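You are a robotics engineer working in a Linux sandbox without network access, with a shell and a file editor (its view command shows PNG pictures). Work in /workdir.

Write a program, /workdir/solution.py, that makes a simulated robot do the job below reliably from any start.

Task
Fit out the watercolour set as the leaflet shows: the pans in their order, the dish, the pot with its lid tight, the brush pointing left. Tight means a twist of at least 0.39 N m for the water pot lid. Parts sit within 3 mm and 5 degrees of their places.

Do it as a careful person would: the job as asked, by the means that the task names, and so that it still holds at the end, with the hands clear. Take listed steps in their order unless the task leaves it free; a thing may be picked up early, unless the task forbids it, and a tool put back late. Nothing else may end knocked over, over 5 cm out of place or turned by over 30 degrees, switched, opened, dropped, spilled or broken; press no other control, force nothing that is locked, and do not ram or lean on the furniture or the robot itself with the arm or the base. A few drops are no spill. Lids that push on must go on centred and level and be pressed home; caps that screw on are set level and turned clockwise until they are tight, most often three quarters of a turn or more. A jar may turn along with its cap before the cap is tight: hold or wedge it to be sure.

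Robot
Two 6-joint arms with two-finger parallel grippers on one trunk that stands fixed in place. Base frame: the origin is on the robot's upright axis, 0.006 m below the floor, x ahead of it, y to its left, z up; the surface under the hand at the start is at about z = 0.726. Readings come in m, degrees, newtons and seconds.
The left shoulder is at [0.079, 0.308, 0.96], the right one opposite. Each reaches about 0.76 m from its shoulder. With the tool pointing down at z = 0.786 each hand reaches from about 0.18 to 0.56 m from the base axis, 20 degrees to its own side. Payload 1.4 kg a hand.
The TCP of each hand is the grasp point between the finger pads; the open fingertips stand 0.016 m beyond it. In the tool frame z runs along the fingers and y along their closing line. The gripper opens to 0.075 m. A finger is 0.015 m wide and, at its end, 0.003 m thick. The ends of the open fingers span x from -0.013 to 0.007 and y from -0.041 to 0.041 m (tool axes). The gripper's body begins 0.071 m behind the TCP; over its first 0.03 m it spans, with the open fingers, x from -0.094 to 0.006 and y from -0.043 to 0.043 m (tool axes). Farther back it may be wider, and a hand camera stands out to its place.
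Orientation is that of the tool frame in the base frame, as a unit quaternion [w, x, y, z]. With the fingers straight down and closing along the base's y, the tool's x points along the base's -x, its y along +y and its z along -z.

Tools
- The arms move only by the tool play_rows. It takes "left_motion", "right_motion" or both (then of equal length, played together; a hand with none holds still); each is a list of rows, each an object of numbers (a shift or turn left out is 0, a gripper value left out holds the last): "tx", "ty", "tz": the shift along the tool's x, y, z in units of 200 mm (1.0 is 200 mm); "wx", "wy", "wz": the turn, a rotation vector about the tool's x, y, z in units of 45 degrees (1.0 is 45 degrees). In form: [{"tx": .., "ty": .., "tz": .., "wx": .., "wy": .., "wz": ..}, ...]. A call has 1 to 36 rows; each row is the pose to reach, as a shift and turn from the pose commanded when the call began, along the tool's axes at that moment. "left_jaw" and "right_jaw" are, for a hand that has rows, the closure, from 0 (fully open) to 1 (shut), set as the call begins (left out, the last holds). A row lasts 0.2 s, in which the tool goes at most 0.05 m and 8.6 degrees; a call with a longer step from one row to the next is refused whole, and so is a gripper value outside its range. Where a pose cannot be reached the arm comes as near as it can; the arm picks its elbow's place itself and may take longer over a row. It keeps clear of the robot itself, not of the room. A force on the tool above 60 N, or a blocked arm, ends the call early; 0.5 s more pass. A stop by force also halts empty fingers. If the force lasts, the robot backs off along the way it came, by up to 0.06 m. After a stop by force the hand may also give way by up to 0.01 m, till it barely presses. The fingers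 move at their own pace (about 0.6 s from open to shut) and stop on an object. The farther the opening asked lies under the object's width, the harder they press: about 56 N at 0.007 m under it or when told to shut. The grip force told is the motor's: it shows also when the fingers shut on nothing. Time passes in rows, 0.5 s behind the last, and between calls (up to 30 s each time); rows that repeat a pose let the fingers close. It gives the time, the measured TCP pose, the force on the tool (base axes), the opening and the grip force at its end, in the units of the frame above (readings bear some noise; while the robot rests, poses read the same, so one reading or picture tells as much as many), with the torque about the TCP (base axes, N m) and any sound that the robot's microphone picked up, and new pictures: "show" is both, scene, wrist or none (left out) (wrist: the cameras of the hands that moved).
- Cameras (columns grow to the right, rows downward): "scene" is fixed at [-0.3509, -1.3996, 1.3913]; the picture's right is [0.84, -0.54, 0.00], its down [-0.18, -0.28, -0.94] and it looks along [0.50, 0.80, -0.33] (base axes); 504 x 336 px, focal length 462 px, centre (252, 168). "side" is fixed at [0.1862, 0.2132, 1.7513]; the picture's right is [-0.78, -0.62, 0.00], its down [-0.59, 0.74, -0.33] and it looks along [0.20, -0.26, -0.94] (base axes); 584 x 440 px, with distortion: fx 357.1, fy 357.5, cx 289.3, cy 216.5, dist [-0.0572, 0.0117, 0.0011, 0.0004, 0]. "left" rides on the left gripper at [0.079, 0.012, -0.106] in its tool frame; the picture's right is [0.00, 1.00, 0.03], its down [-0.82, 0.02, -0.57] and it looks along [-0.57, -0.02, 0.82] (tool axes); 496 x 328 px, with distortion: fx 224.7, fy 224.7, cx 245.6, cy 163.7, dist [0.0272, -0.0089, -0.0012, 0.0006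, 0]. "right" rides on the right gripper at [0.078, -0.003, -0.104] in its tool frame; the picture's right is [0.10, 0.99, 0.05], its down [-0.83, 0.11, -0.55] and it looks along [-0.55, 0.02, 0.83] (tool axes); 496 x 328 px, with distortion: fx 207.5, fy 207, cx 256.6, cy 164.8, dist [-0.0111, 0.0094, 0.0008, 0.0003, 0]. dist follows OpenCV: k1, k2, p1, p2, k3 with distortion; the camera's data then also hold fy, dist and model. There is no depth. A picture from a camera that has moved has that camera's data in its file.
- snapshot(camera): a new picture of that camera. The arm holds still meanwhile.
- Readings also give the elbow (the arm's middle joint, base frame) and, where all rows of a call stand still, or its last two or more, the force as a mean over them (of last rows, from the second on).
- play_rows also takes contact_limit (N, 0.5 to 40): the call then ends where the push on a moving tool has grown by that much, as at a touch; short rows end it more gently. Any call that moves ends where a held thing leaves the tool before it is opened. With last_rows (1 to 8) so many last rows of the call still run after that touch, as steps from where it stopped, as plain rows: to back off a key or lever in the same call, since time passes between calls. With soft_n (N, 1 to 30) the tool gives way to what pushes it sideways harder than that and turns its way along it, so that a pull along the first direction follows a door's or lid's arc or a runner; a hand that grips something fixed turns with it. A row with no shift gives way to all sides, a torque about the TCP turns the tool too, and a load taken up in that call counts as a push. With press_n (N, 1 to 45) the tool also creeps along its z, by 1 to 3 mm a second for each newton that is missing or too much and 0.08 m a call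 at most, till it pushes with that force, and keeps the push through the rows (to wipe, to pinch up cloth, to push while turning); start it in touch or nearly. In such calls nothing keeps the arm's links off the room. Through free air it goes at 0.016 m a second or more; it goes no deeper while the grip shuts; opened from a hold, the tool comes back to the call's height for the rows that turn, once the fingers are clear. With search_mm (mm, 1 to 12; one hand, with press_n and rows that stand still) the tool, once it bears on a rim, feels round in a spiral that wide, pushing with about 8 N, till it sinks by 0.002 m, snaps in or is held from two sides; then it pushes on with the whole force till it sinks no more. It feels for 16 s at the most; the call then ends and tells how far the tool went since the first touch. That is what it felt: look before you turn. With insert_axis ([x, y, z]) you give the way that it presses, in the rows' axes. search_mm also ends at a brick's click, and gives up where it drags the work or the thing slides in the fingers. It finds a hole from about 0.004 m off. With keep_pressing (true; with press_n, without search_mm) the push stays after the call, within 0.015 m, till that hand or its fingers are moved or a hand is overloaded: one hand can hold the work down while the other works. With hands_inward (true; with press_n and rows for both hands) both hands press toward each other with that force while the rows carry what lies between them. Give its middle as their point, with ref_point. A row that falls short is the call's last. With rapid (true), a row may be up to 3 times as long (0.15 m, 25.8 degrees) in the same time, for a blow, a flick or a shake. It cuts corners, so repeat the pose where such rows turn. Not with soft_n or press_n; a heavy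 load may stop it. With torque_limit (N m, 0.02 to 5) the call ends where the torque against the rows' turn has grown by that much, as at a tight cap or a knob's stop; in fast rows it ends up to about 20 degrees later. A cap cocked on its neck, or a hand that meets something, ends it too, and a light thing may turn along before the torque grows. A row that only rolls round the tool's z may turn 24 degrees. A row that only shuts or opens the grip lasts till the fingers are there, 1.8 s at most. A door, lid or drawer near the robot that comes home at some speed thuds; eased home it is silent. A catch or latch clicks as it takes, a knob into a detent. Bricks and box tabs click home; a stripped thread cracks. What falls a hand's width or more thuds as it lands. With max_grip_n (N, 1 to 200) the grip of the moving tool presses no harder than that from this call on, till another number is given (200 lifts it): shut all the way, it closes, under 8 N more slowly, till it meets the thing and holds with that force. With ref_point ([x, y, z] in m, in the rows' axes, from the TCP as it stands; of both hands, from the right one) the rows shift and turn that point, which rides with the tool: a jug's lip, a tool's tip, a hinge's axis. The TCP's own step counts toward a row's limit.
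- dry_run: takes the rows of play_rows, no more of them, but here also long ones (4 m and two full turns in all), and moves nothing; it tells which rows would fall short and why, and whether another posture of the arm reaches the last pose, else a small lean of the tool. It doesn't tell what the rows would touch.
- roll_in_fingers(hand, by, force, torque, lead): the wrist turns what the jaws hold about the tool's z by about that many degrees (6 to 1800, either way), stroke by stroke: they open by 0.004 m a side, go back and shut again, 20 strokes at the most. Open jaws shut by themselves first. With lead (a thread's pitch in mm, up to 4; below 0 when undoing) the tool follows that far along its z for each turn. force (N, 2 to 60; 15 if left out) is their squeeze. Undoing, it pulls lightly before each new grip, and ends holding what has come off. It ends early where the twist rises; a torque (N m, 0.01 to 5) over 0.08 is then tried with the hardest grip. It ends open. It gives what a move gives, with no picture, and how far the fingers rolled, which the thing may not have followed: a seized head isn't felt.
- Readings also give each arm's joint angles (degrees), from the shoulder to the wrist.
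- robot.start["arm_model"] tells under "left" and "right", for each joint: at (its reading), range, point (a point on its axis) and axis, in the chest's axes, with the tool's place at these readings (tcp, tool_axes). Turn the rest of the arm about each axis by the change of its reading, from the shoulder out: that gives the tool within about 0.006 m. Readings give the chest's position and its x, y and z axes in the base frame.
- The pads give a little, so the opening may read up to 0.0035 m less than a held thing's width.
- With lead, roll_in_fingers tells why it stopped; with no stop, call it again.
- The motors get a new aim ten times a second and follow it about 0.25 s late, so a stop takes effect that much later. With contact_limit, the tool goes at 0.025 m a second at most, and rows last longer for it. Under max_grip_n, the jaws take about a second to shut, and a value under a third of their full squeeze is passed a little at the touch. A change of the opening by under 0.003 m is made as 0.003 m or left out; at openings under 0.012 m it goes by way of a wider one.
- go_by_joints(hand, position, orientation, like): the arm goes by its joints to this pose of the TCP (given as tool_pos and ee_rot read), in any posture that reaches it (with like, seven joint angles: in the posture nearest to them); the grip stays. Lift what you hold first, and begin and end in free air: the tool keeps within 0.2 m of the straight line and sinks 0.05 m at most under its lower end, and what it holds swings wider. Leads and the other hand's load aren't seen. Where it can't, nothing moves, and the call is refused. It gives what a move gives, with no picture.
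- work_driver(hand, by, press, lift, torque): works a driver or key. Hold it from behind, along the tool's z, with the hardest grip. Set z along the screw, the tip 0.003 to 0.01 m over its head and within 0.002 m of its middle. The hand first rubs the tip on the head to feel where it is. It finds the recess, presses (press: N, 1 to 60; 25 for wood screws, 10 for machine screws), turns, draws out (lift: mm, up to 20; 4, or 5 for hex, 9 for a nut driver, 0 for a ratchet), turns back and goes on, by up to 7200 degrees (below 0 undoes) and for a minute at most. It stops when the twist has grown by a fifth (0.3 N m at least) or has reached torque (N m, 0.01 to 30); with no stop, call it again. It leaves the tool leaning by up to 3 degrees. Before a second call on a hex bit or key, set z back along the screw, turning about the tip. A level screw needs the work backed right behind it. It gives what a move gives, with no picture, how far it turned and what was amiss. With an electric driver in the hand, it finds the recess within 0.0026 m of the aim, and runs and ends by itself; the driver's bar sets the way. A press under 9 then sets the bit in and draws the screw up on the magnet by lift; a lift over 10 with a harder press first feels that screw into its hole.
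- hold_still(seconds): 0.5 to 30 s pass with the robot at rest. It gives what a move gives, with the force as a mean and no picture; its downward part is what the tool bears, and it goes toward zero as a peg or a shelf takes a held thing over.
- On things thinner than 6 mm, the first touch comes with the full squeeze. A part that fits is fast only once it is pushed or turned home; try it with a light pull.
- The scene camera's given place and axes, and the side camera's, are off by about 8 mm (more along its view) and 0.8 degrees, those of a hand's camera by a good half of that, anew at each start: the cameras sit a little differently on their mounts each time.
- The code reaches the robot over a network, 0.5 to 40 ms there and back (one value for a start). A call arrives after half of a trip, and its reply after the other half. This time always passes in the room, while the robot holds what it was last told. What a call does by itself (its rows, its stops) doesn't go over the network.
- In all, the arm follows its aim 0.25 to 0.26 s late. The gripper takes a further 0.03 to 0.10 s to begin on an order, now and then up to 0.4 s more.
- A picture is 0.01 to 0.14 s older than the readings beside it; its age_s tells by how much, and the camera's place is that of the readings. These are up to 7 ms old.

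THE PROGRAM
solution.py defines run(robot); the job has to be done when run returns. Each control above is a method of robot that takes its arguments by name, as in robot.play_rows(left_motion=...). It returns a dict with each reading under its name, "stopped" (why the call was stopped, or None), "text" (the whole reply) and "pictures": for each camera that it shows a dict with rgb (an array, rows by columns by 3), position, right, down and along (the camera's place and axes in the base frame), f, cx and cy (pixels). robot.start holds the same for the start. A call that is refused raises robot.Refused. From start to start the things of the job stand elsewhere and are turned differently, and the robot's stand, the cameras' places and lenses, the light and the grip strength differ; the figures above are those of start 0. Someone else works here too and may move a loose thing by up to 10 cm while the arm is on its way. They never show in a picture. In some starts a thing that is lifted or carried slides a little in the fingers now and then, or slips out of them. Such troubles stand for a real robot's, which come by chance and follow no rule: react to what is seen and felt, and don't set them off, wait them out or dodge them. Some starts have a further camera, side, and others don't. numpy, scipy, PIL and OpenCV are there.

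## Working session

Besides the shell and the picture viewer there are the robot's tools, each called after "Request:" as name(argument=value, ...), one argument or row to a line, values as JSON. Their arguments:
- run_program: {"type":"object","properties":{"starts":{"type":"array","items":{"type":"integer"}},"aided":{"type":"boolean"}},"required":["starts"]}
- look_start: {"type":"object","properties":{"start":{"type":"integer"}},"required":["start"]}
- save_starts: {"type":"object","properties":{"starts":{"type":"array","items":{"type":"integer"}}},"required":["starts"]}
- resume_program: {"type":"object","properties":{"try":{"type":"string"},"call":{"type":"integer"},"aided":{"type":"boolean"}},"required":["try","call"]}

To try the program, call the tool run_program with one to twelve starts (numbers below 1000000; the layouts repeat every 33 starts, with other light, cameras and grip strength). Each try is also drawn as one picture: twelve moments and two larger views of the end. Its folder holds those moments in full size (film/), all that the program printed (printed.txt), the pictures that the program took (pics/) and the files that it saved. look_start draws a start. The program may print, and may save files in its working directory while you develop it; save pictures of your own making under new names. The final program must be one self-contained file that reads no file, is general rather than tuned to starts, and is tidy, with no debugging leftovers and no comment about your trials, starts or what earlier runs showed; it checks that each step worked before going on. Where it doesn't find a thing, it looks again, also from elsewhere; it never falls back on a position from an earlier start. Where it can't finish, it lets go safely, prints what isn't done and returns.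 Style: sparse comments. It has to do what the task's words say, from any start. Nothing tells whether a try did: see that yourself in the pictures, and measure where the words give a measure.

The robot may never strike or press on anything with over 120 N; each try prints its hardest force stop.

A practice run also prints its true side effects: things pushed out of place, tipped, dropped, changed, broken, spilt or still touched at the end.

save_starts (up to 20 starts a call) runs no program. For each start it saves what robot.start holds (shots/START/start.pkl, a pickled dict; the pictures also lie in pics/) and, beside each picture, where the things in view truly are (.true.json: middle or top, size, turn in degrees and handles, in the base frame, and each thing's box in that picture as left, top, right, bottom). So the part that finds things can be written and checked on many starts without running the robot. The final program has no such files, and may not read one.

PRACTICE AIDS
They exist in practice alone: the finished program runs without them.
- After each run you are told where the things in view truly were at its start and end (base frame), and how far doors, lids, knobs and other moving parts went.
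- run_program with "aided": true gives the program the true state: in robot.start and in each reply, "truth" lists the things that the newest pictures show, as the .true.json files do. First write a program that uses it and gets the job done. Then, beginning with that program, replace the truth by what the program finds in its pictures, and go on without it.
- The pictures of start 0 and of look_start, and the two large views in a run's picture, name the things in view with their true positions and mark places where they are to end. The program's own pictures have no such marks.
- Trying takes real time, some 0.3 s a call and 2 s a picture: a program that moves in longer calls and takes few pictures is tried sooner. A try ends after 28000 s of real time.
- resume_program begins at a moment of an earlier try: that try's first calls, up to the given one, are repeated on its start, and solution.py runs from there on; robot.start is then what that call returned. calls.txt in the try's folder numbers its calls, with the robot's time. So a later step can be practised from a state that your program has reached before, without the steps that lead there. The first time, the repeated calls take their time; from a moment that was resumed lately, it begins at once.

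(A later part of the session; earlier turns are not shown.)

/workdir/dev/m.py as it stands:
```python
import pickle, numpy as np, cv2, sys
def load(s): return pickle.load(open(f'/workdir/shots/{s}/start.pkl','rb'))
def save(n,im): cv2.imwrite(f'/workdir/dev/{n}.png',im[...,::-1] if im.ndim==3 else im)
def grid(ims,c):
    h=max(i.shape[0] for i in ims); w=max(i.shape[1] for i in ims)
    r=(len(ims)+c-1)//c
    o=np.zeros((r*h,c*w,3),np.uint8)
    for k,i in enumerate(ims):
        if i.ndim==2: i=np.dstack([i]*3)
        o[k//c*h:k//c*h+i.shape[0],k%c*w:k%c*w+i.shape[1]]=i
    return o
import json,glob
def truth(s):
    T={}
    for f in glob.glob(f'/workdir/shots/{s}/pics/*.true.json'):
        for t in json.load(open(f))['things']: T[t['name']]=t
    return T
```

View /workdir/dev/a.png

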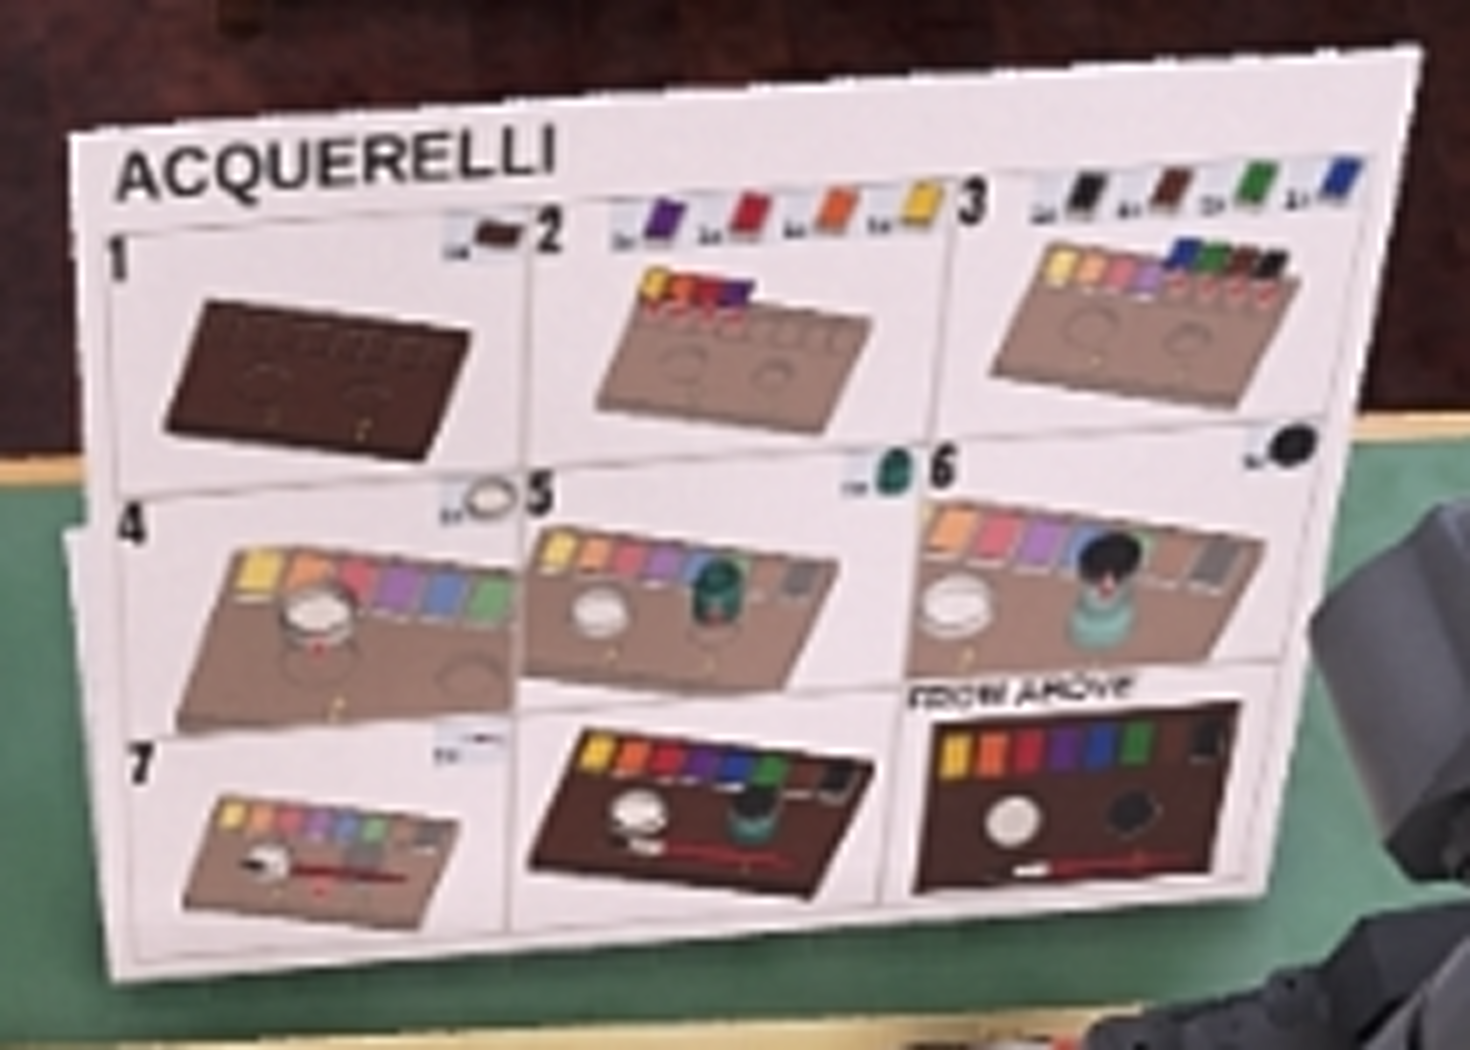

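View /workdir/dev/b.png

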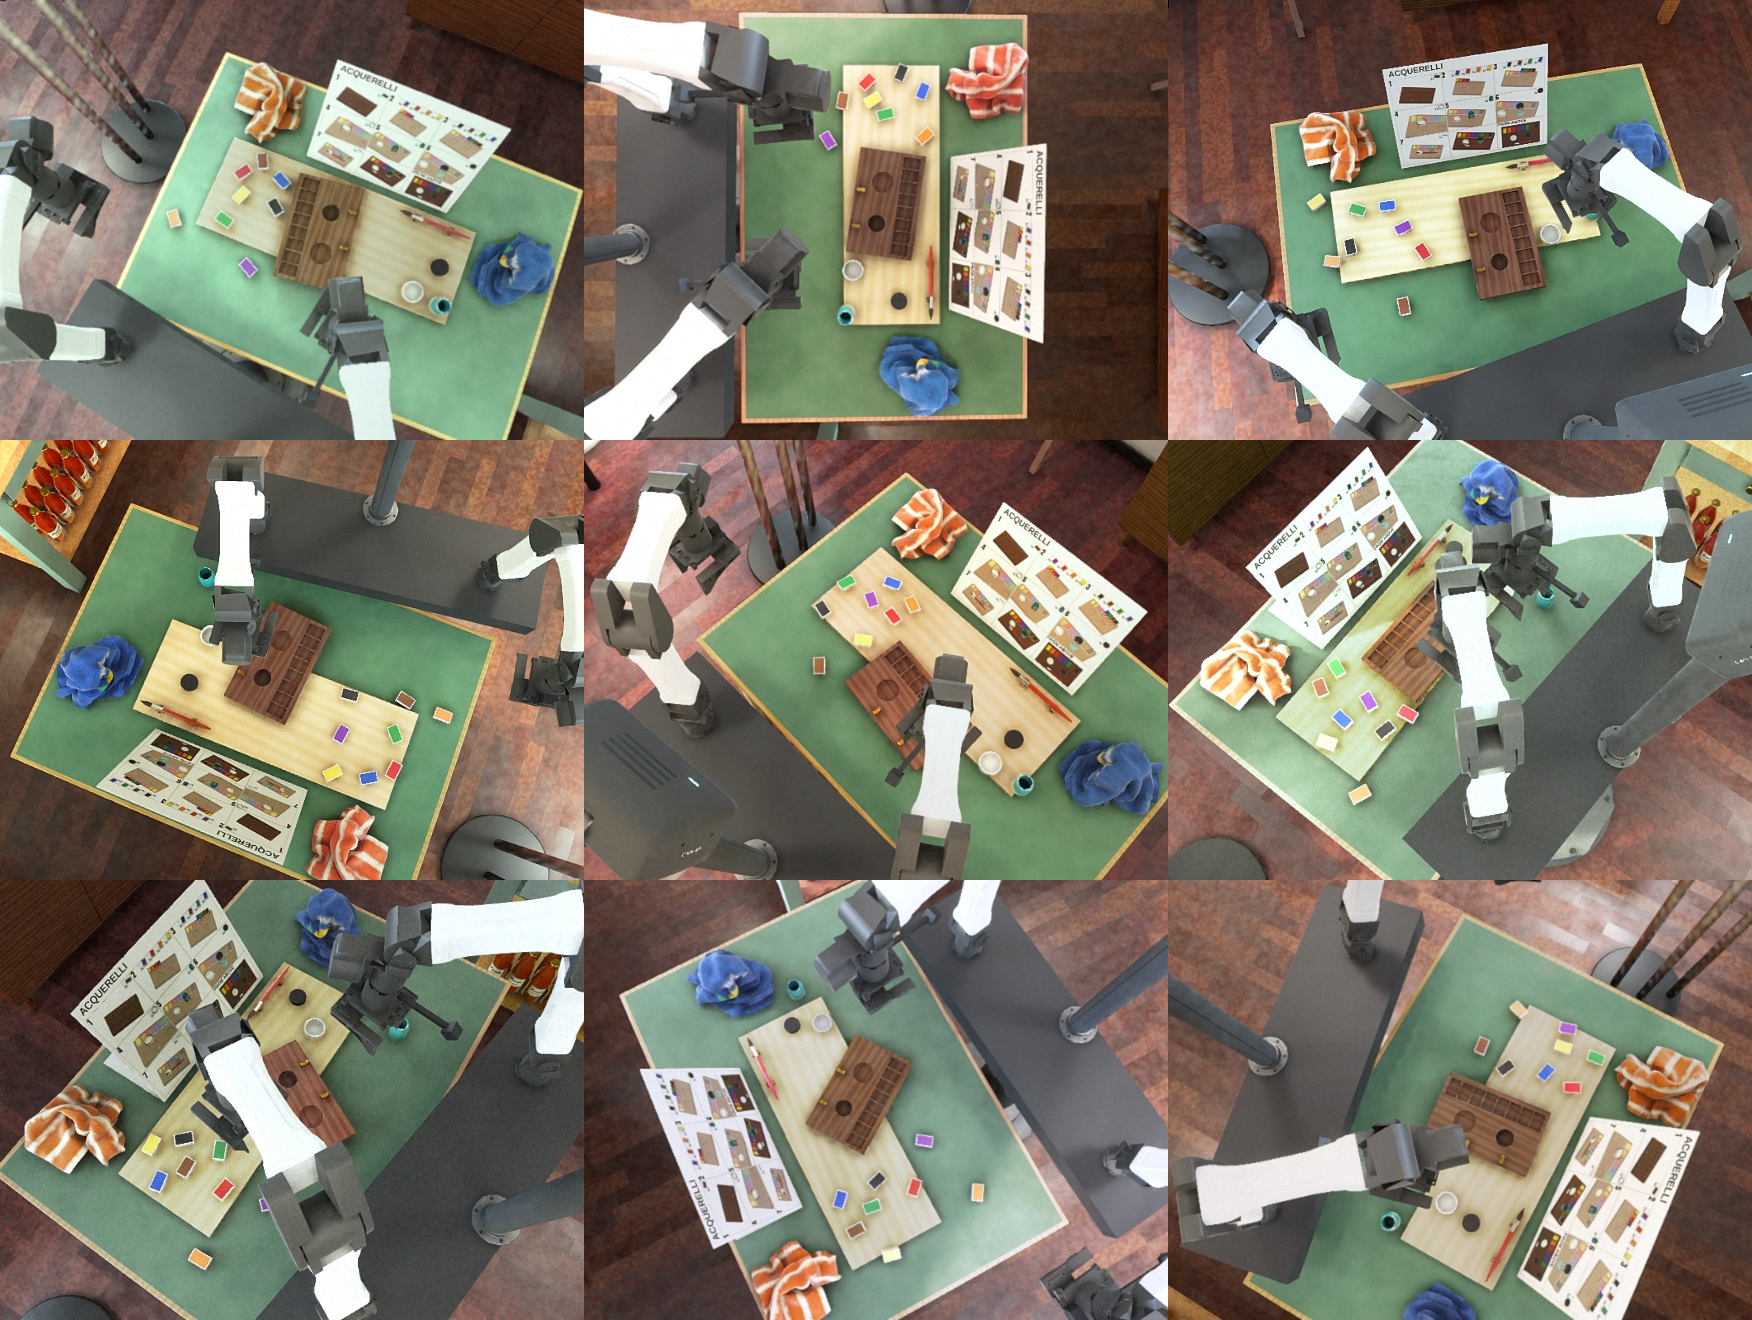

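View /workdir/dev/c.png

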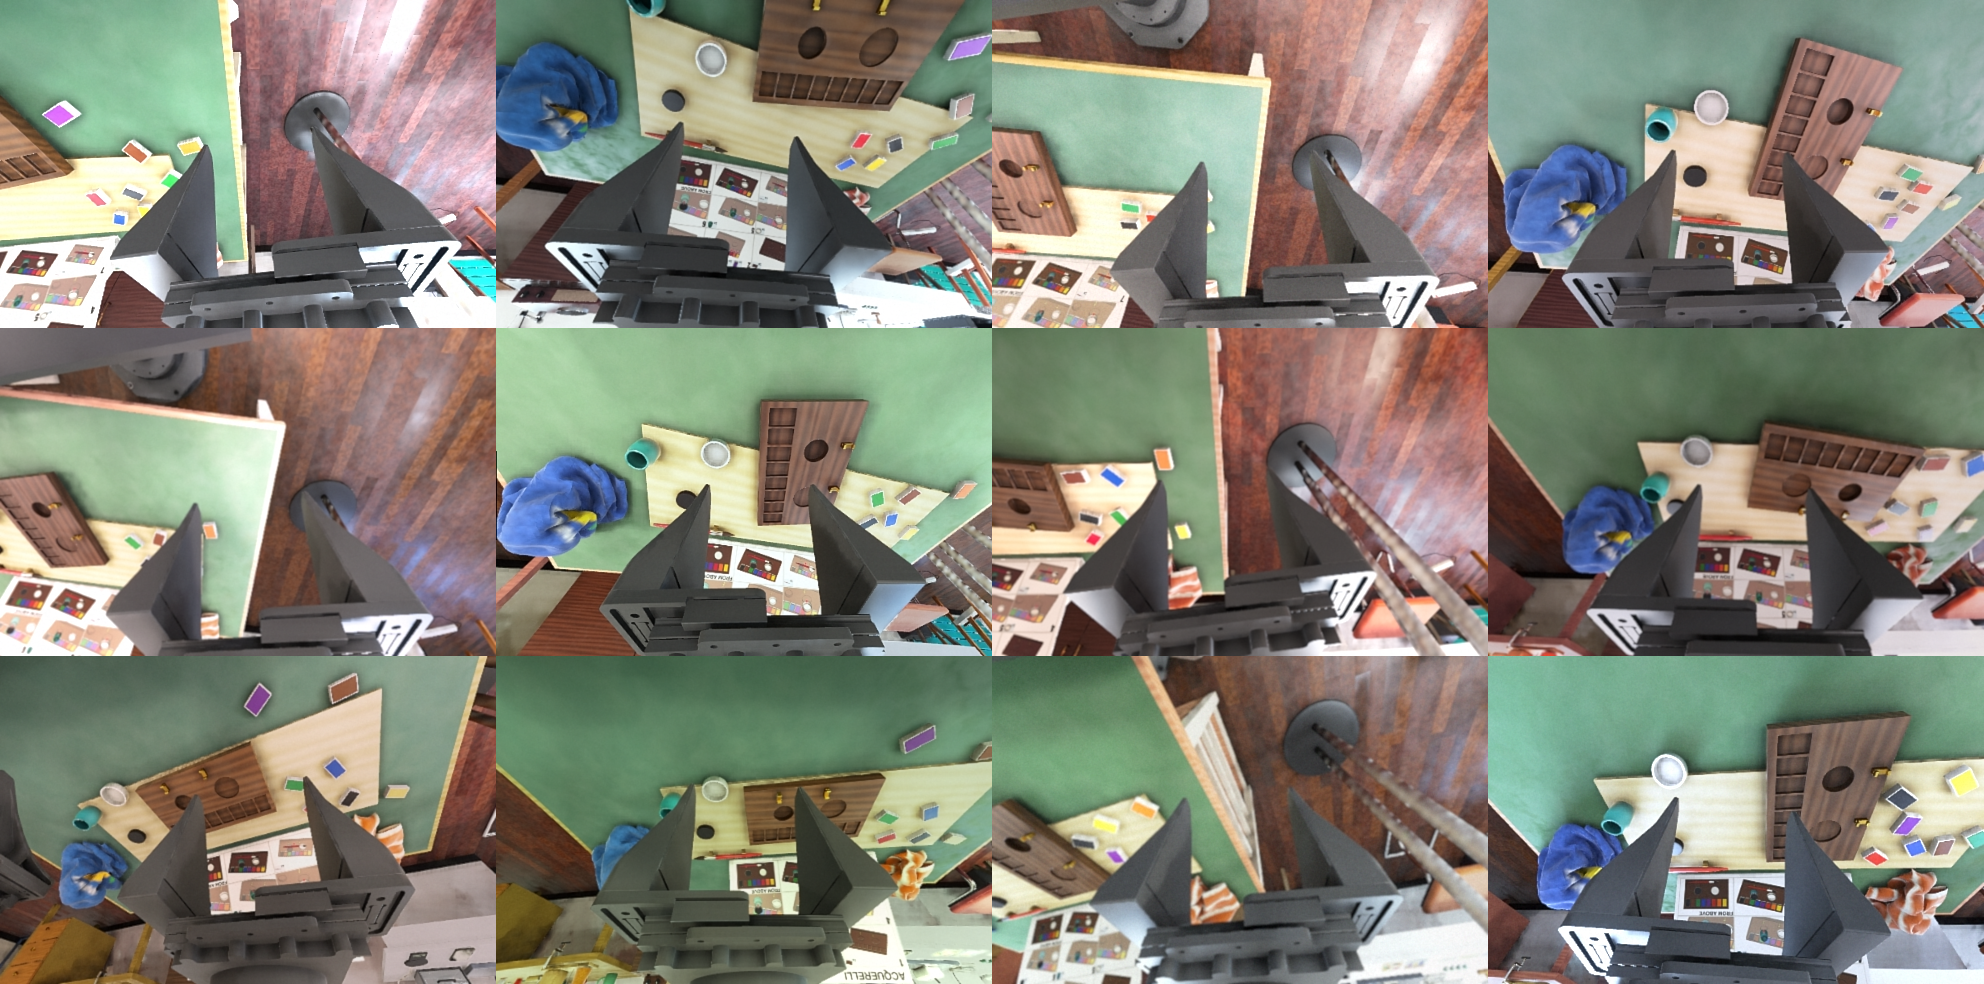

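```bash
cd /workdir; cat > dev/base0.py <<'E'
import numpy as np, cv2, pickle, time
from scipy.spatial.transform import Rotation as Rot
R0=np.diag([-1.,1,-1])
def rv(v): return Rot.from_rotvec(v).as_matrix()
def logR(R): return Rot.from_matrix(R).as_rotvec()
def Rz(d): return rv([0,0,np.radians(d)])
def Ry(d): return rv([0,np.radians(d),0])
def Rx(d): return rv([np.radians(d),0,0])
def qR(q): return Rot.from_quat([q[1],q[2],q[3],q[0]]).as_matrix()
class X:
    def __init__(s,robot):
        s.r=robot; s.last=robot.start; s.log=[]
        s.cmd={h:s.pose(h) for h in('left','right')}
    def pose(s,h): return np.array(s.last[h+'_tool_pos']),qR(s.last[h+'_ee_rot'])
    def move(s,h,p,R,jaw=None,step=0.04,hold=0,**k):
        p0,Rc=s.cmd[h]; p=np.array(p,float)
        d=Rc.T@(p-p0); w=logR(Rc.T@R)
        n=int(max(1,np.ceil(np.linalg.norm(d)/step),np.ceil(np.degrees(np.linalg.norm(w))/8)))
        rows=[dict(zip(('tx','ty','tz','wx','wy','wz'),map(float,np.r_[d/0.2,np.degrees(w)/45]*min(1,(i+1)/n)))) for i in range(n+hold)]
        if jaw is not None: k[h+'_jaw']=jaw
        s.last=s.r.play_rows(**{h+'_motion':rows},**k)
        s.cmd[h]=(p,R)
        pm,Rm=s.pose(h)
        print(h,'t',s.last['time'],'to',p.round(3),'err mm',((pm-p)*1000).round(1),'deg',np.degrees(logR(Rm@R.T)).round(1),'F',s.last[h+'_contact_force'],s.last[h+'_ft_torque'],'q',s.last[h+'_joint angles'],'gap',s.last[h+'_finger_gap'],s.last['stopped'])
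    def snap(s,c,tag=''):
        r=s.r.snapshot(camera=c); r=dict(r); r['tag']=tag; r['cmd']=dict(s.cmd); s.log.append(r); return r
    def dump(s): pickle.dump([dict(s.r.start)]+s.log,open('log.pkl','wb'))
E
cat dev/base0.py > solution.py; cat >> solution.py <<'E'
def run(robot):
    x=X(robot)
    print(robot.start['truth'] if 'truth' in robot.start else None)
    t0=time.time()
    h='right'
    for p,R in [((0.46,-0.12,0.95),R0),((0.46,-0.12,0.88),R0),((0.46,-0.10,0.83),R0),((0.46,-0.10,0.805),R0),
                ((0.48,-0.06,0.83),Rz(60)@R0),((0.48,-0.06,0.80),Rz(60)@R0),((0.48,-0.06,0.87),Rz(60)@R0),((0.42,-0.15,0.83),Rz(-80)@R0),
                ((0.42,-0.29,0.83),R0),((0.39,-0.424,0.83),R0),((0.39,-0.424,0.80),R0),((0.53,-0.37,0.83),R0),((0.546,-0.37,0.78),Ry(-15)@R0),((0.63,-0.33,0.82),Ry(-30)@R0),((0.638,-0.335,0.785),Ry(-30)@R0),
                ((0.55,-0.2,0.92),Ry(-10)@R0),((0.35,-0.3,0.92),R0)]:
        x.move(h,p,R); r=x.snap(h)
    print(r['text']); print(list(r))
    for j in (0.25,0.5,0.75,1.0,0.0):
        x.move(h,*x.cmd[h],jaw=j,hold=2); x.snap(h)
    print(x.last['text'])
    h='left'
    for p,R in [((0.45,0.15,0.95),R0),((0.483,0.063,0.83),Rz(-14)@R0),((0.483,0.063,0.78),Rz(-14)@R0),((0.58,0.1,0.85),Rz(-20)@Ry(-20)@R0),((0.47,-0.05,0.85),Rz(-120)@R0),((0.47,-0.05,0.81),Rz(-120)@R0),((0.3,0.2,0.9),R0)]:
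        x.move(h,p,R); x.snap(h)
    for j in (0.25,0.5,0.75,1.0,0.0):
        x.move(h,*x.cmd[h],jaw=j,hold=2); x.snap(h)
    p,R=x.cmd[h]
    for ax in range(3):
        for d in (1,1,1,1,1,1,-1,-1,-1,-1,-1,-1):
            p=p+np.eye(3)[ax]*d*0.001
            x.move(h,p,R)
    print(time.time()-t0)
    x.dump()
E
```

```text
(no output)
```

Request:
run_program(
  starts=[0],
  aided=true,
)

```text
start 0: the program ran to its end; ended at 76 s after 104 calls; force stops 0; side effects: none; picture: runs/003_start0/film.png
truly, at the start (base frame, m): walnut paint holder middle [0.452, -0.096, 0.752], turned -30.0 degrees; yellow paint pan middle [0.483, 0.063, 0.742], turned -14.0 degrees; orange paint pan middle [0.331, 0.147, 0.733], turned -95.0 degrees; red paint pan middle [0.659, 0.109, 0.742], turned 133.0 degrees; purple paint pan middle [0.641, 0.049, 0.742], turned 85.0 degrees; blue paint pan middle [0.552, 0.119, 0.742], turned 126.0 degrees; green paint pan middle [0.567, 0.055, 0.742], turned 85.0 degrees; brown paint pan middle [0.344, 0.085, 0.733], turned 156.0 degrees; black paint pan middle [0.559, 0.182, 0.742], turned 38.0 degrees; mixing dish middle [0.415, -0.289, 0.741], turned -68.0 degrees; water pot middle [0.386, -0.424, 0.75], turned -176.0 degrees; red paint brush middle [0.638, -0.337, 0.749], turned 85.0 degrees; water pot lid middle [0.546, -0.369, 0.741], turned 166.0 degrees; watercolour work board middle [0.561, -0.112, 0.738], turned -95.0 degrees; small blue t-shirt middle [0.596, -0.587, 0.761], its own corners (two of the hem, then the upper outer ends) [[0.528, -0.58, 0.728], [0.584, -0.584, 0.728], [0.617, -0.682, 0.728], [0.545, -0.5, 0.732]], the middle of its top edge [0.687, -0.599, 0.728], 21% lying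 open
truly, at the end (base frame, m): walnut paint holder middle [0.452, -0.096, 0.752], turned -30.0 degrees; yellow paint pan middle [0.483, 0.063, 0.742], turned -14.0 degrees; orange paint pan middle [0.331, 0.147, 0.733], turned -95.0 degrees; red paint pan middle [0.659, 0.109, 0.742], turned 133.0 degrees; purple paint pan middle [0.641, 0.049, 0.742], turned 85.0 degrees; blue paint pan middle [0.552, 0.119, 0.742], turned 126.0 degrees; green paint pan middle [0.567, 0.055, 0.742], turned 85.0 degrees; brown paint pan middle [0.344, 0.085, 0.733], turned 156.0 degrees; black paint pan middle [0.559, 0.182, 0.742], turned 38.0 degrees; mixing dish middle [0.415, -0.289, 0.741], turned -68.0 degrees; water pot middle [0.386, -0.424, 0.75], turned -176.0 degrees; red paint brush middle [0.638, -0.337, 0.749], turned 85.0 degrees; water pot lid middle [0.546, -0.369, 0.741], turned 166.0 degrees; watercolour work board middle [0.561, -0.112, 0.738], turned -95.0 degrees; small blue t-shirt middle [0.596, -0.587, 0.761], its own corners (two of the hem, then the upper outer ends) [[0.528, -0.58, 0.728], [0.584, -0.584, 0.728], [0.617, -0.682, 0.728], [0.545, -0.5, 0.732]], the middle of its top edge [0.687, -0.599, 0.728], 21% lying open; small packing board middle [0.429, -0.537, 0.574], turned -95.0 degrees
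None
left t 67.8 to [0.3 0.2 0.9] err mm [ -27.3 -218.6  -55.1] deg [-15.8  -6.3  65.2] F [-3.6, 3.7, -0.4] [-0.05, -0.03, -0.01] q [52.5, 15.2, 0.0, 122.5, 26.9, 94.7, 117.5] gap 0.0747 None
left t 68.6 to [0.3   0.2   0.901] err mm [ -27.3 -219.4  -55.4] deg [-15.9  -6.4  65.1] F [-2.7, 3.0, -1.0] [-0.1, 0.01, 0.03] q [52.6, 15.2, 0.0, 122.4, 26.9, 94.7, 117.5] gap 0.0747 None
left t 69.3 to [0.3   0.2   0.902] err mm [ -27.8 -219.5  -56.3] deg [-15.8  -6.3  65.1] F [-2.3, 2.3, -1.7] [-0.04, 0.03, -0.07] q [52.6, 15.2, 0.0, 122.4, 27.0, 94.7, 117.5] gap 0.0747 None
left t 70.0 to [0.3   0.2   0.903] err mm [ -28.2 -219.   -57.4] deg [-15.7  -6.4  65.1] F [-1.3, 0.3, -2.8] [-0.03, -0.03, -0.03] q [52.6, 15.1, 0.0, 122.4, 27.2, 94.7, 117.5] gap 0.0747 None
left t 70.7 to [0.3   0.2   0.904] err mm [ -28.4 -218.9  -58. ] deg [-15.5  -6.3  64.9] F [0.0, -0.1, -4.0] [-0.05, -0.01, -0.03] q [52.7, 15.1, 0.0, 122.3, 27.5, 94.7, 117.5] gap 0.0747 None
left t 71.4 to [0.3   0.2   0.905] err mm [ -28.8 -218.6  -58.6] deg [-15.4  -6.3  64.9] F [0.2, 0.0, -2.8] [-0.06, -0.03, -0.02] q [52.7, 15.0, 0.0, 122.3, 27.6, 94.7, 117.5] gap 0.0747 None
left t 72.2 to [0.3   0.2   0.906] err mm [ -29.1 -218.5  -59.2] deg [-15.4  -6.3  64.9] F [1.0, -1.0, -3.7] [-0.06, -0.01, -0.02] q [52.7, 14.9, 0.0, 122.3, 27.7, 94.7, 117.5] gap 0.0747 None
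left t 72.9 to [0.3   0.2   0.905] err mm [ -29.1 -218.5  -58.2] deg [-15.4  -6.3  64.9] F [0.6, -0.4, -4.3] [-0.08, -0.03, -0.03] q [52.7, 14.9, 0.0, 122.3, 27.7, 94.7, 117.5] gap 0.0747 None
left t 73.6 to [0.3   0.2   0.904] err mm [ -28.6 -217.9  -57.5] deg [-15.4  -6.3  65.1] F [2.7, -4.3, -0.1] [0.02, 0.01, -0.03] q [52.6, 14.9, 0.0, 122.4, 27.7, 94.7, 117.5] gap 0.0747 None
left t 74.3 to [0.3   0.2   0.903] err mm [ -28.4 -217.8  -56.7] deg [-15.4  -6.3  65.1] F [-0.7, 1.0, -0.1] [-0.04, 0.04, -0.07] q [52.6, 14.9, 0.0, 122.3, 27.7, 94.7, 117.5] gap 0.0747 None
left t 75.0 to [0.3   0.2   0.902] err mm [ -29.  -218.2  -56. ] deg [-15.4  -6.3  64.9] F [-2.8, 3.7, 1.7] [0.01, 0.07, 0.02] q [52.7, 15.0, 0.0, 122.3, 27.7, 94.7, 117.5] gap 0.0747 None
left t 75.8 to [0.3   0.2   0.901] err mm [ -29.2 -217.8  -56.1] deg [-15.2  -6.3  65. ] F [-3.0, 3.9, 0.9] [0.0, 0.02, -0.01] q [52.7, 15.2, 0.0, 122.3, 27.7, 94.7, 117.5] gap 0.0747 None
left t 76.5 to [0.3 0.2 0.9] err mm [ -29.7 -217.9  -55.6] deg [-15.2  -6.3  64.9] F [-1.4, 1.7, 1.1] [0.0, 0.05, -0.04] q [52.7, 15.3, 0.0, 122.4, 27.6, 94.8, 117.5] gap 0.0747 None
59.24961519241333
```

```bash
cd /workdir/runs/003_start0; ls . pics | head -30; cut -c1-420 printed.txt | sed -n '2,75p'; head -5 calls.txt | cut -c1-300
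```

```text
.:
calls.txt
film
film.png
log.pkl
pics
printed.txt
solution.py

pics:
000_left.json
000_left.png
000_right.json
000_right.png
000_scene.json
000_scene.png
000_side.json
000_side.png
002_right.json
002_right.png
004_right.json
004_right.png
006_right.json
006_right.png
008_right.json
008_right.png
011_right.json
011_right.png
013_right.json
013_right.png
right t 1.5 to [ 0.46 -0.12  0.95] err mm [ -8.  -14.1  -0.5] deg [ 0.9 -1.   1. ] F [-8.4, -3.3, -3.7] [0.02, -0.02, 0.06] q [20.7, 47.4, 0.0, 44.5, 86.8, 89.5, 19.8] gap 0.0751 None
right t 2.5 to [ 0.46 -0.12  0.88] err mm [-18.7 -17.8   2. ] deg [-0.2  1.7  0.7] F [4.2, 1.9, 1.3] [0.09, 0.06, 0.03] q [20.8, 46.3, 0.0, 62.3, 73.0, 89.6, 20.1] gap 0.0751 None
right t 3.4 to [ 0.46 -0.1   0.83] err mm [-14.5 -15.    4.1] deg [0.1 0.6 0.8] F [-0.6, -0.4, 3.2] [-0.01, 0.07, 0.01] q [23.3, 50.5, 0.0, 65.6, 64.4, 89.6, 22.4] gap 0.0751 None
right t 4.2 to [ 0.46  -0.1    0.805] err mm [-14.5 -15.    3.1] deg [0.1 0.7 0.6] F [-0.5, 0.0, 2.6] [-0.03, 0.02, 0.05] q [23.2, 52.3, 0.0, 68.4, 59.9, 89.6, 22.7] gap 0.0751 None
right t 6.3 to [ 0.48 -0.06  0.83] err mm [-11.  -10.6   1.3] deg [ 0.7 -0.8 -1.7] F [-7.8, -5.3, 0.7] [0.1, -0.02, -0.06] q [31.6, 61.3, 0.0, 45.8, 71.9, 89.8, -26.7] gap 0.0751 None
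right t 7.0 to [ 0.48 -0.06  0.8 ] err mm [-16.6 -15.4   4.1] deg [-0.1  0.6 -0.4] F [-0.9, 0.0, 1.5] [0.04, 0.1, -0.05] q [31.6, 62.2, 0.0, 50.5, 67.9, 89.8, -28.0] gap 0.0751 None
right t 8.0 to [ 0.48 -0.06  0.87] err mm [ -6.1 -10.1  -4.9] deg [ 1.  -1.3 -0.4] F [0.4, -0.5, -2.0] [0.0, -0.02, -0.05] q [31.5, 62.3, 0.0, 36.1, 80.0, 89.8, -28.1] gap 0.0751 None
right t 12.1 to [ 0.42 -0.15  0.83] err mm [-15.6 -14.1  -1.2] deg [-0.1  0.7  1.9] F [4.7, 2.4, -1.0] [-0.02, 0.07, 0.04] q [14.7, 28.9, 0.0, 103.7, 48.1, 89.9, 92.8] gap 0.0751 None
right t 14.8 to [ 0.42 -0.29  0.83] err mm [ -9.6 -13.1   1.4] deg [-0.2 -0.6 -1.8] F [-5.6, 0.1, 0.2] [-0.03, -0.03, -0.02] q [-0.6, 33.1, 0.0, 96.2, 50.1, 90.2, 1.2] gap 0.0751 None
right t 16.2 to [ 0.39  -0.424  0.83 ] err mm [ -9.4 -13.9   1.1] deg [-0.3 -0.3 -1.1] F [-5.2, 2.4, -0.3] [-0.01, -0.02, -0.07] q [-20.7, 32.6, 0.0, 97.3, 49.8, 90.2, -19.6] gap 0.0751 None
right t 17.0 to [ 0.39  -0.424  0.8  ] err mm [-12.7 -15.2   2.2] deg [-0.1  0.5 -0.3] F [-0.5, 0.3, 2.9] [-0.03, 0.04, -0.05] q [-21.0, 35.6, 0.0, 99.7, 44.9, 90.2, -20.7] gap 0.0751 None
right t 18.4 to [ 0.53 -0.37  0.83] err mm [ -1.1 -16.2   0.3] deg [-0.5 -2.9  1.1] F [-6.7, 1.9, -0.2] [-0.1, 0.0, 0.06] q [-9.5, 63.2, 0.0, 42.2, 71.8, 90.0, -10.6] gap 0.0751 None
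right t 19.3 to [ 0.546 -0.37   0.78 ] err mm [-26.4 -12.3  -5. ] deg [-0.1  3.9  0.5] F [6.2, -0.9, -2.0] [-0.06, 0.02, 0.02] q [-9.9, 53.3, 0.0, 73.4, 42.4, 88.0, -10.1] gap 0.0751 None
right t 20.4 to [ 0.63 -0.33  0.82] err mm [-15.4 -15.2  -0.7] deg [-0.6  0.6  0.8] F [-8.3, 1.1, 1.7] [-0.09, 0.11, 0.02] q [-4.9, 53.8, 0.0, 65.0, 31.8, 87.7, -5.2] gap 0.0751 None
right t 21.2 to [ 0.638 -0.335  0.785] err mm [-16.9 -15.2  -1.2] deg [-0.4  1.2  0.1] F [-8.8, 2.0, 0.4] [-0.04, 0.1, -0.01] q [-5.4, 59.3, 0.0, 62.8, 29.3, 87.7, -5.1] gap 0.0751 None
right t 23.0 to [ 0.55 -0.2   0.92] err mm [ -4.  -11.3   1.3] deg [ 0.6 -1.7  1. ] F [-10.2, -1.4, -1.8] [0.07, -0.03, 0.06] q [10.0, 58.3, 0.0, 30.2, 79.9, 91.3, 9.0] gap 0.0751 None
right t 24.8 to [ 0.35 -0.3   0.92] err mm [-13.8 -14.3  -0.7] deg [-0.2  0.3 -0.9] F [2.9, 0.0, 0.3] [-0.03, 0.02, -0.05] q [-2.5, 12.5, 0.0, 104.7, 63.2, 90.3, -1.6] gap 0.0751 None
taken
['stopped', 'text', 'taken', 'truth', 'pictures', 'tag', 'cmd']
right t 25.9 to [ 0.35 -0.3   0.92] err mm [-13.  -15.1  -1.2] deg [-0.3  0.2 -0.5] F [-1.3, -0.5, -1.3] [-0.07, 0.02, -0.03] q [-2.6, 12.4, 0.0, 104.8, 63.0, 90.3, -2.1] gap 0.0559 None
right t 27.2 to [ 0.35 -0.3   0.92] err mm [-13.  -15.4  -1.2] deg [-0.3  0.3 -0.5] F [-2.5, 0.5, -0.9] [-0.04, 0.05, -0.01] q [-2.6, 12.5, 0.0, 104.8, 63.0, 90.3, -2.2] gap 0.0381 None
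right t 28.6 to [ 0.35 -0.3   0.92] err mm [-13.  -15.5  -1.2] deg [-0.3  0.3 -0.5] F [-2.1, 1.0, -0.8] [-0.01, 0.08, -0.07] q [-2.6, 12.5, 0.0, 104.8, 63.0, 90.3, -2.3] gap 0.0189 None
right t 29.9 to [ 0.35 -0.3   0.92] err mm [-12.7 -15.1  -1.1] deg [-0.3  0.2 -0.3] F [-3.4, 0.2, -1.0] [-0.07, 0.04, -0.02] q [-2.6, 12.5, 0.0, 104.8, 63.0, 90.3, -2.3] gap 0.0 None
right t 31.9 to [ 0.35 -0.3   0.92] err mm [-13. -15.  -1.] deg [-0.3  0.3 -0.3] F [0.2, -0.4, 1.3] [0.06, 0.03, -0.02] q [-2.5, 12.5, 0.0, 104.8, 63.0, 90.4, -2.2] gap 0.0751 None
time: 31.9
left_tool_pos: [0.2895, 0.4136, 0.9546]
left_ee_rot: [-0.005, -0.004, 1.0, 0.003]
left_contact_force: [0.2, 0.4, 0.7]
left_mean force: [0.48, 0.56, 0.17]
left_ft_torque: [0.03, 0.0, -0.03]
left_finger_gap: 0.0751
left_finger_force: 0.0
left_joint angles: [-22.3, 6.0, 0.0, 104.2, 70.3, 90.5, -21.8]
left_elbow: [0.1041, 0.3182, 1.223]
right_tool_pos: [0.337, -0.315, 0.919]
right_ee_rot: [-0.003, 0.003, 1.0, -0.003]
right_contact_force: [0.2, -0.4, 1.3]
right_mean force: [0.12, 0.21, 0.0]
right_ft_torque: [0.06, 0.03, -0.02]
right_finger_gap: 0.0751
right_finger_force: 0.0
right_joint angles: [-2.5, 12.5, 0.0, 104.8, 63.0, 90.4, -2.2]
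right_elbow: [0.1369, -0.3031, 1.2181]
right joints allow a turn about the tool's z of: [120.0, -120.0]
chest position: [-0.0, 0.0, 0.9598]
chest axes: [[1.0, 0.0, 0.0], [0.0, 1.0, 0.0], [0.0, 0.0, 1.0]]
left t 34.0 to [0.45 0.15 0.95] err mm [ 3.6  0.4 -0.2] deg [-0.8 -1.5 -0.9] F [-5.4, 0.9, -1.9] [0.04, -0.02, -0.1] q [18.9, 45.2, 0.0, 48.2, 84.8, 89.7, 18.0] gap 0.0751 None
left t 35.4 to [0.483 0.063 0.83 ] err mm [ 1.  -1.9  0.5] deg [-1.  -1.2  0.9] F [-3.6, 1.0, 0.6] [-0.05, 0.05, 0.03] q [27.9, 74.7, 0.0, 19.5, 84.4, 89.6, 14.9] gap 0.0751 None
left t 36.6 to [0.483 0.063 0.78 ] err mm [-3.   0.6  1.4] deg [-0.1  0.5  0.6] F [2.6, -1.8, 0.0] [-0.04, 0.06, 0.03] q [27.9, 74.2, 0.0, 32.0, 74.2, 89.7, 14.5] gap 0.0751 None
left t 38.0 to [0.58 0.1  0.85] err mm [-4.2  2.8 -5.3] deg [0.4 1.3 1.1] F [0.8, 0.4, -2.6] [-0.04, 0.06, 0.06] q [20.9, 69.1, 0.0, 27.4, 64.8, 90.5, 1.9] gap 0.0751 None
left t 39.3 to [ 0.47 -0.05  0.85] err mm [ 81.3 112.1   1. ] deg [-16.3  -6.3  73.2] F [-1.4, 0.8, -0.3] [-0.01, -0.06, 0.07] q [26.9, 72.8, 0.0, 18.2, 72.8, 88.6, -19.1] gap 0.0751 None
left t 40.0 to [ 0.47 -0.05  0.81] err mm [ 83.5 109.7   1.9] deg [-14.9  -5.6  72.8] F [-3.2, 1.0, 1.2] [0.06, 0.04, 0.02] q [27.1, 78.2, 0.0, 16.3, 70.7, 88.6, -19.4] gap 0.0751 None
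left t 43.6 to [0.3 0.2 0.9] err mm [ -29.7 -219.2  -58.1] deg [-14.6  -6.1  64.1] F [3.0, -3.4, -1.2] [0.02, 0.07, -0.01] q [52.6, 16.1, 0.0, 121.7, 27.9, 94.4, 116.6] gap 0.0751 None
left t 44.9 to [0.3 0.2 0.9] err mm [ -28.9 -218.9  -57.6] deg [-14.8  -6.1  64.8] F [3.7, -3.3, -1.8] [-0.01, 0.04, -0.01] q [52.6, 16.0, 0.0, 121.9, 27.6, 94.4, 117.1] gap 0.0559 None
left t 46.3 to [0.3 0.2 0.9] err mm [ -27.7 -220.7  -56.8] deg [-15.   -6.3  64.7] F [-1.5, 1.0, -1.1] [-0.03, 0.01, -0.05] q [52.7, 16.0, 0.0, 121.6, 27.6, 94.8, 117.2] gap 0.037 None
left t 47.6 to [0.3 0.2 0.9] err mm [ -28.6 -219.8  -57.3] deg [-15.   -6.3  64.7] F [1.1, -1.5, -2.7] [0.02, 0.02, -0.05] q [52.8, 15.9, 0.0, 121.8, 27.6, 94.8, 117.3] gap 0.0189 None
left t 48.9 to [0.3 0.2 0.9] err mm [ -28.2 -219.5  -57.1] deg [-14.9  -6.3  64.8] F [1.1, -2.6, -3.0] [-0.01, 0.05, -0.07] q [52.7, 15.9, 0.0, 121.8, 27.6, 94.7, 117.3] gap 0.0 None
left t 50.5 to [0.3 0.2 0.9] err mm [ -28.1 -219.4  -57.1] deg [-14.9  -6.3  65. ] F [2.6, -2.8, -2.4] [0.0, 0.05, -0.04] q [52.7, 15.9, 0.0, 121.8, 27.6, 94.7, 117.4] gap 0.0747 None
left t 51.2 to [0.301 0.2   0.9  ] err mm [ -29.2 -217.4  -57.8] deg [-14.8  -6.3  65.1] F [2.6, -4.5, -1.5] [-0.01, 0.07, -0.03] q [52.5, 15.8, 0.0, 122.1, 27.6, 94.7, 117.4] gap 0.0747 None
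left t 52.0 to [0.302 0.2   0.9  ] err mm [ -30.1 -217.4  -57.3] deg [-14.9  -6.3  65. ] F [2.9, -4.4, -0.5] [0.03, 0.05, 0.04] q [52.5, 15.7, 0.0, 122.2, 27.6, 94.7, 117.3] gap 0.0747 None
left t 52.7 to [0.303 0.2   0.9  ] err mm [ -30.4 -215.6  -57.5] deg [-14.7  -6.3  65.4] F [3.0, -4.3, -1.1] [0.04, 0.05, 0.0] q [52.2, 15.5, 0.0, 122.4, 27.6, 94.7, 117.3] gap 0.0747 None
left t 53.4 to [0.304 0.2   0.9  ] err mm [ -30.8 -215.2  -58.1] deg [-14.8  -6.4  65.5] F [2.7, -4.6, -0.9] [0.04, 0.06, 0.0] q [52.1, 15.5, 0.0, 122.5, 27.4, 94.7, 117.3] gap 0.0747 None
left t 54.1 to [0.305 0.2   0.9  ] err mm [ -32.  -214.   -58.4] deg [-14.7  -6.4  65.5] F [3.1, -3.3, -0.4] [0.03, 0.05, 0.02] q [52.0, 15.4, 0.0, 122.8, 27.3, 94.7, 117.3] gap 0.0747 None
left t 54.8 to [0.306 0.2   0.9  ] err mm [ -30.8 -212.9  -57.4] deg [-15.   -6.4  65.8] F [2.7, -3.7, -0.5] [0.05, 0.03, 0.05] q [51.7, 15.3, 0.0, 122.8, 27.3, 94.7, 117.2] gap 0.0747 None
left t 55.6 to [0.305 0.2   0.9  ] err mm [ -30.6 -213.4  -57.4] deg [-14.9  -6.4  65.6] F [1.3, -2.7, -0.9] [-0.01, 0.03, 0.01] q [51.8, 15.2, 0.0, 122.8, 27.3, 94.7, 117.2] gap 0.0747 None
left t 56.3 to [0.304 0.2   0.9  ] err mm [ -30.1 -213.8  -57.4] deg [-15.   -6.4  65.5] F [2.0, -2.3, -0.8] [0.01, 0.08, 0.04] q [51.9, 15.2, 0.0, 122.8, 27.3, 94.7, 117.2] gap 0.0747 None
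left t 57.0 to [0.303 0.2   0.9  ] err mm [ -29.6 -214.1  -57.4] deg [-15.1  -6.4  65.5] F [2.6, -0.9, -1.5] [0.01, 0.07, 0.0] q [52.0, 15.2, 0.0, 122.8, 27.3, 94.7, 117.2] gap 0.0747 None
left t 57.7 to [0.302 0.2   0.9  ] err mm [ -29.7 -215.4  -57.5] deg [-14.9  -6.3  65.2] F [-0.9, 3.1, -0.3] [0.03, 0.03, -0.02] q [52.2, 15.3, 0.0, 122.7, 27.3, 94.7, 117.2] gap 0.0747 None
left t 58.5 to [0.301 0.2   0.9  ] err mm [ -28.  -216.4  -56.3] deg [-15.2  -6.4  65.1] F [-2.3, 3.6, 0.3] [0.0, 0.03, -0.03] q [52.3, 15.3, 0.0, 122.5, 27.3, 94.7, 117.2] gap 0.0747 None
left t 59.2 to [0.3 0.2 0.9] err mm [ -27.7 -217.6  -56.1] deg [-15.3  -6.4  65.1] F [-2.7, 3.4, -0.4] [0.02, 0.02, -0.05] q [52.5, 15.4, 0.0, 122.4, 27.3, 94.7, 117.3] gap 0.0747 None
left t 59.9 to [0.3   0.201 0.9  ] err mm [ -28.4 -219.   -56.1] deg [-15.3  -6.3  64.9] F [1.7, 0.6, 1.2] [0.02, 0.03, -0.05] q [52.6, 15.4, 0.0, 122.4, 27.3, 94.7, 117.3] gap 0.0747 None
left t 60.6 to [0.3   0.202 0.9  ] err mm [ -29.8 -219.9  -57. ] deg [-15.2  -6.3  64.8] F [1.9, -2.0, 1.7] [0.05, 0.05, -0.04] q [52.7, 15.4, 0.0, 122.6, 27.3, 94.8, 117.4] gap 0.0747 None
left t 61.3 to [0.3   0.203 0.9  ] err mm [ -30.2 -220.   -57.3] deg [-15.1  -6.3  64.9] F [2.3, -3.1, -0.3] [0.04, 0.06, -0.06] q [52.7, 15.3, 0.0, 122.7, 27.3, 94.8, 117.4] gap 0.0747 None
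left t 62.1 to [0.3   0.204 0.9  ] err mm [ -31.6 -219.8  -58.8] deg [-14.8  -6.3  64.8] F [3.1, -3.5, -1.5] [0.0, 0.06, -0.08] q [52.8, 15.3, 0.0, 123.1, 27.1, 94.8, 117.5] gap 0.0747 None
1 1.5 s play_rows
2 1.6 s snapshot
3 2.5 s play_rows
4 2.5 s snapshot
5 3.4 s play_rows
```

```bash
cd /workdir/dev; python3 -c "
from m import *
L=pickle.load(open('../runs/003_start0/log.pkl','rb'))
ims=[list(r['pictures'].values())[0]['rgb'].copy() for r in L[1:]]
for i,im in enumerate(ims): cv2.putText(im,str(i+1),(5,20),0,0.7,(255,255,0),2)
save('a',grid(ims[:16],4))
save('b',grid(ims[16:24]+ims[24:28],4))
print(L[2]['truth'][:2])
"
```

```text
[{'name': 'walnut paint holder', 'centre': [0.452, -0.096, 0.752], 'size': [0.259, 0.163, 0.033], 'yaw': -30.0, 'tilt': 0, 'foot_top_z': [0.735, 0.768]}, {'name': 'yellow paint pan', 'centre': [0.483, 0.063, 0.742], 'size': [0.026, 0.041, 0.013], 'yaw': -14.0, 'tilt': 0, 'foot_top_z': [0.735, 0.748]}]
```

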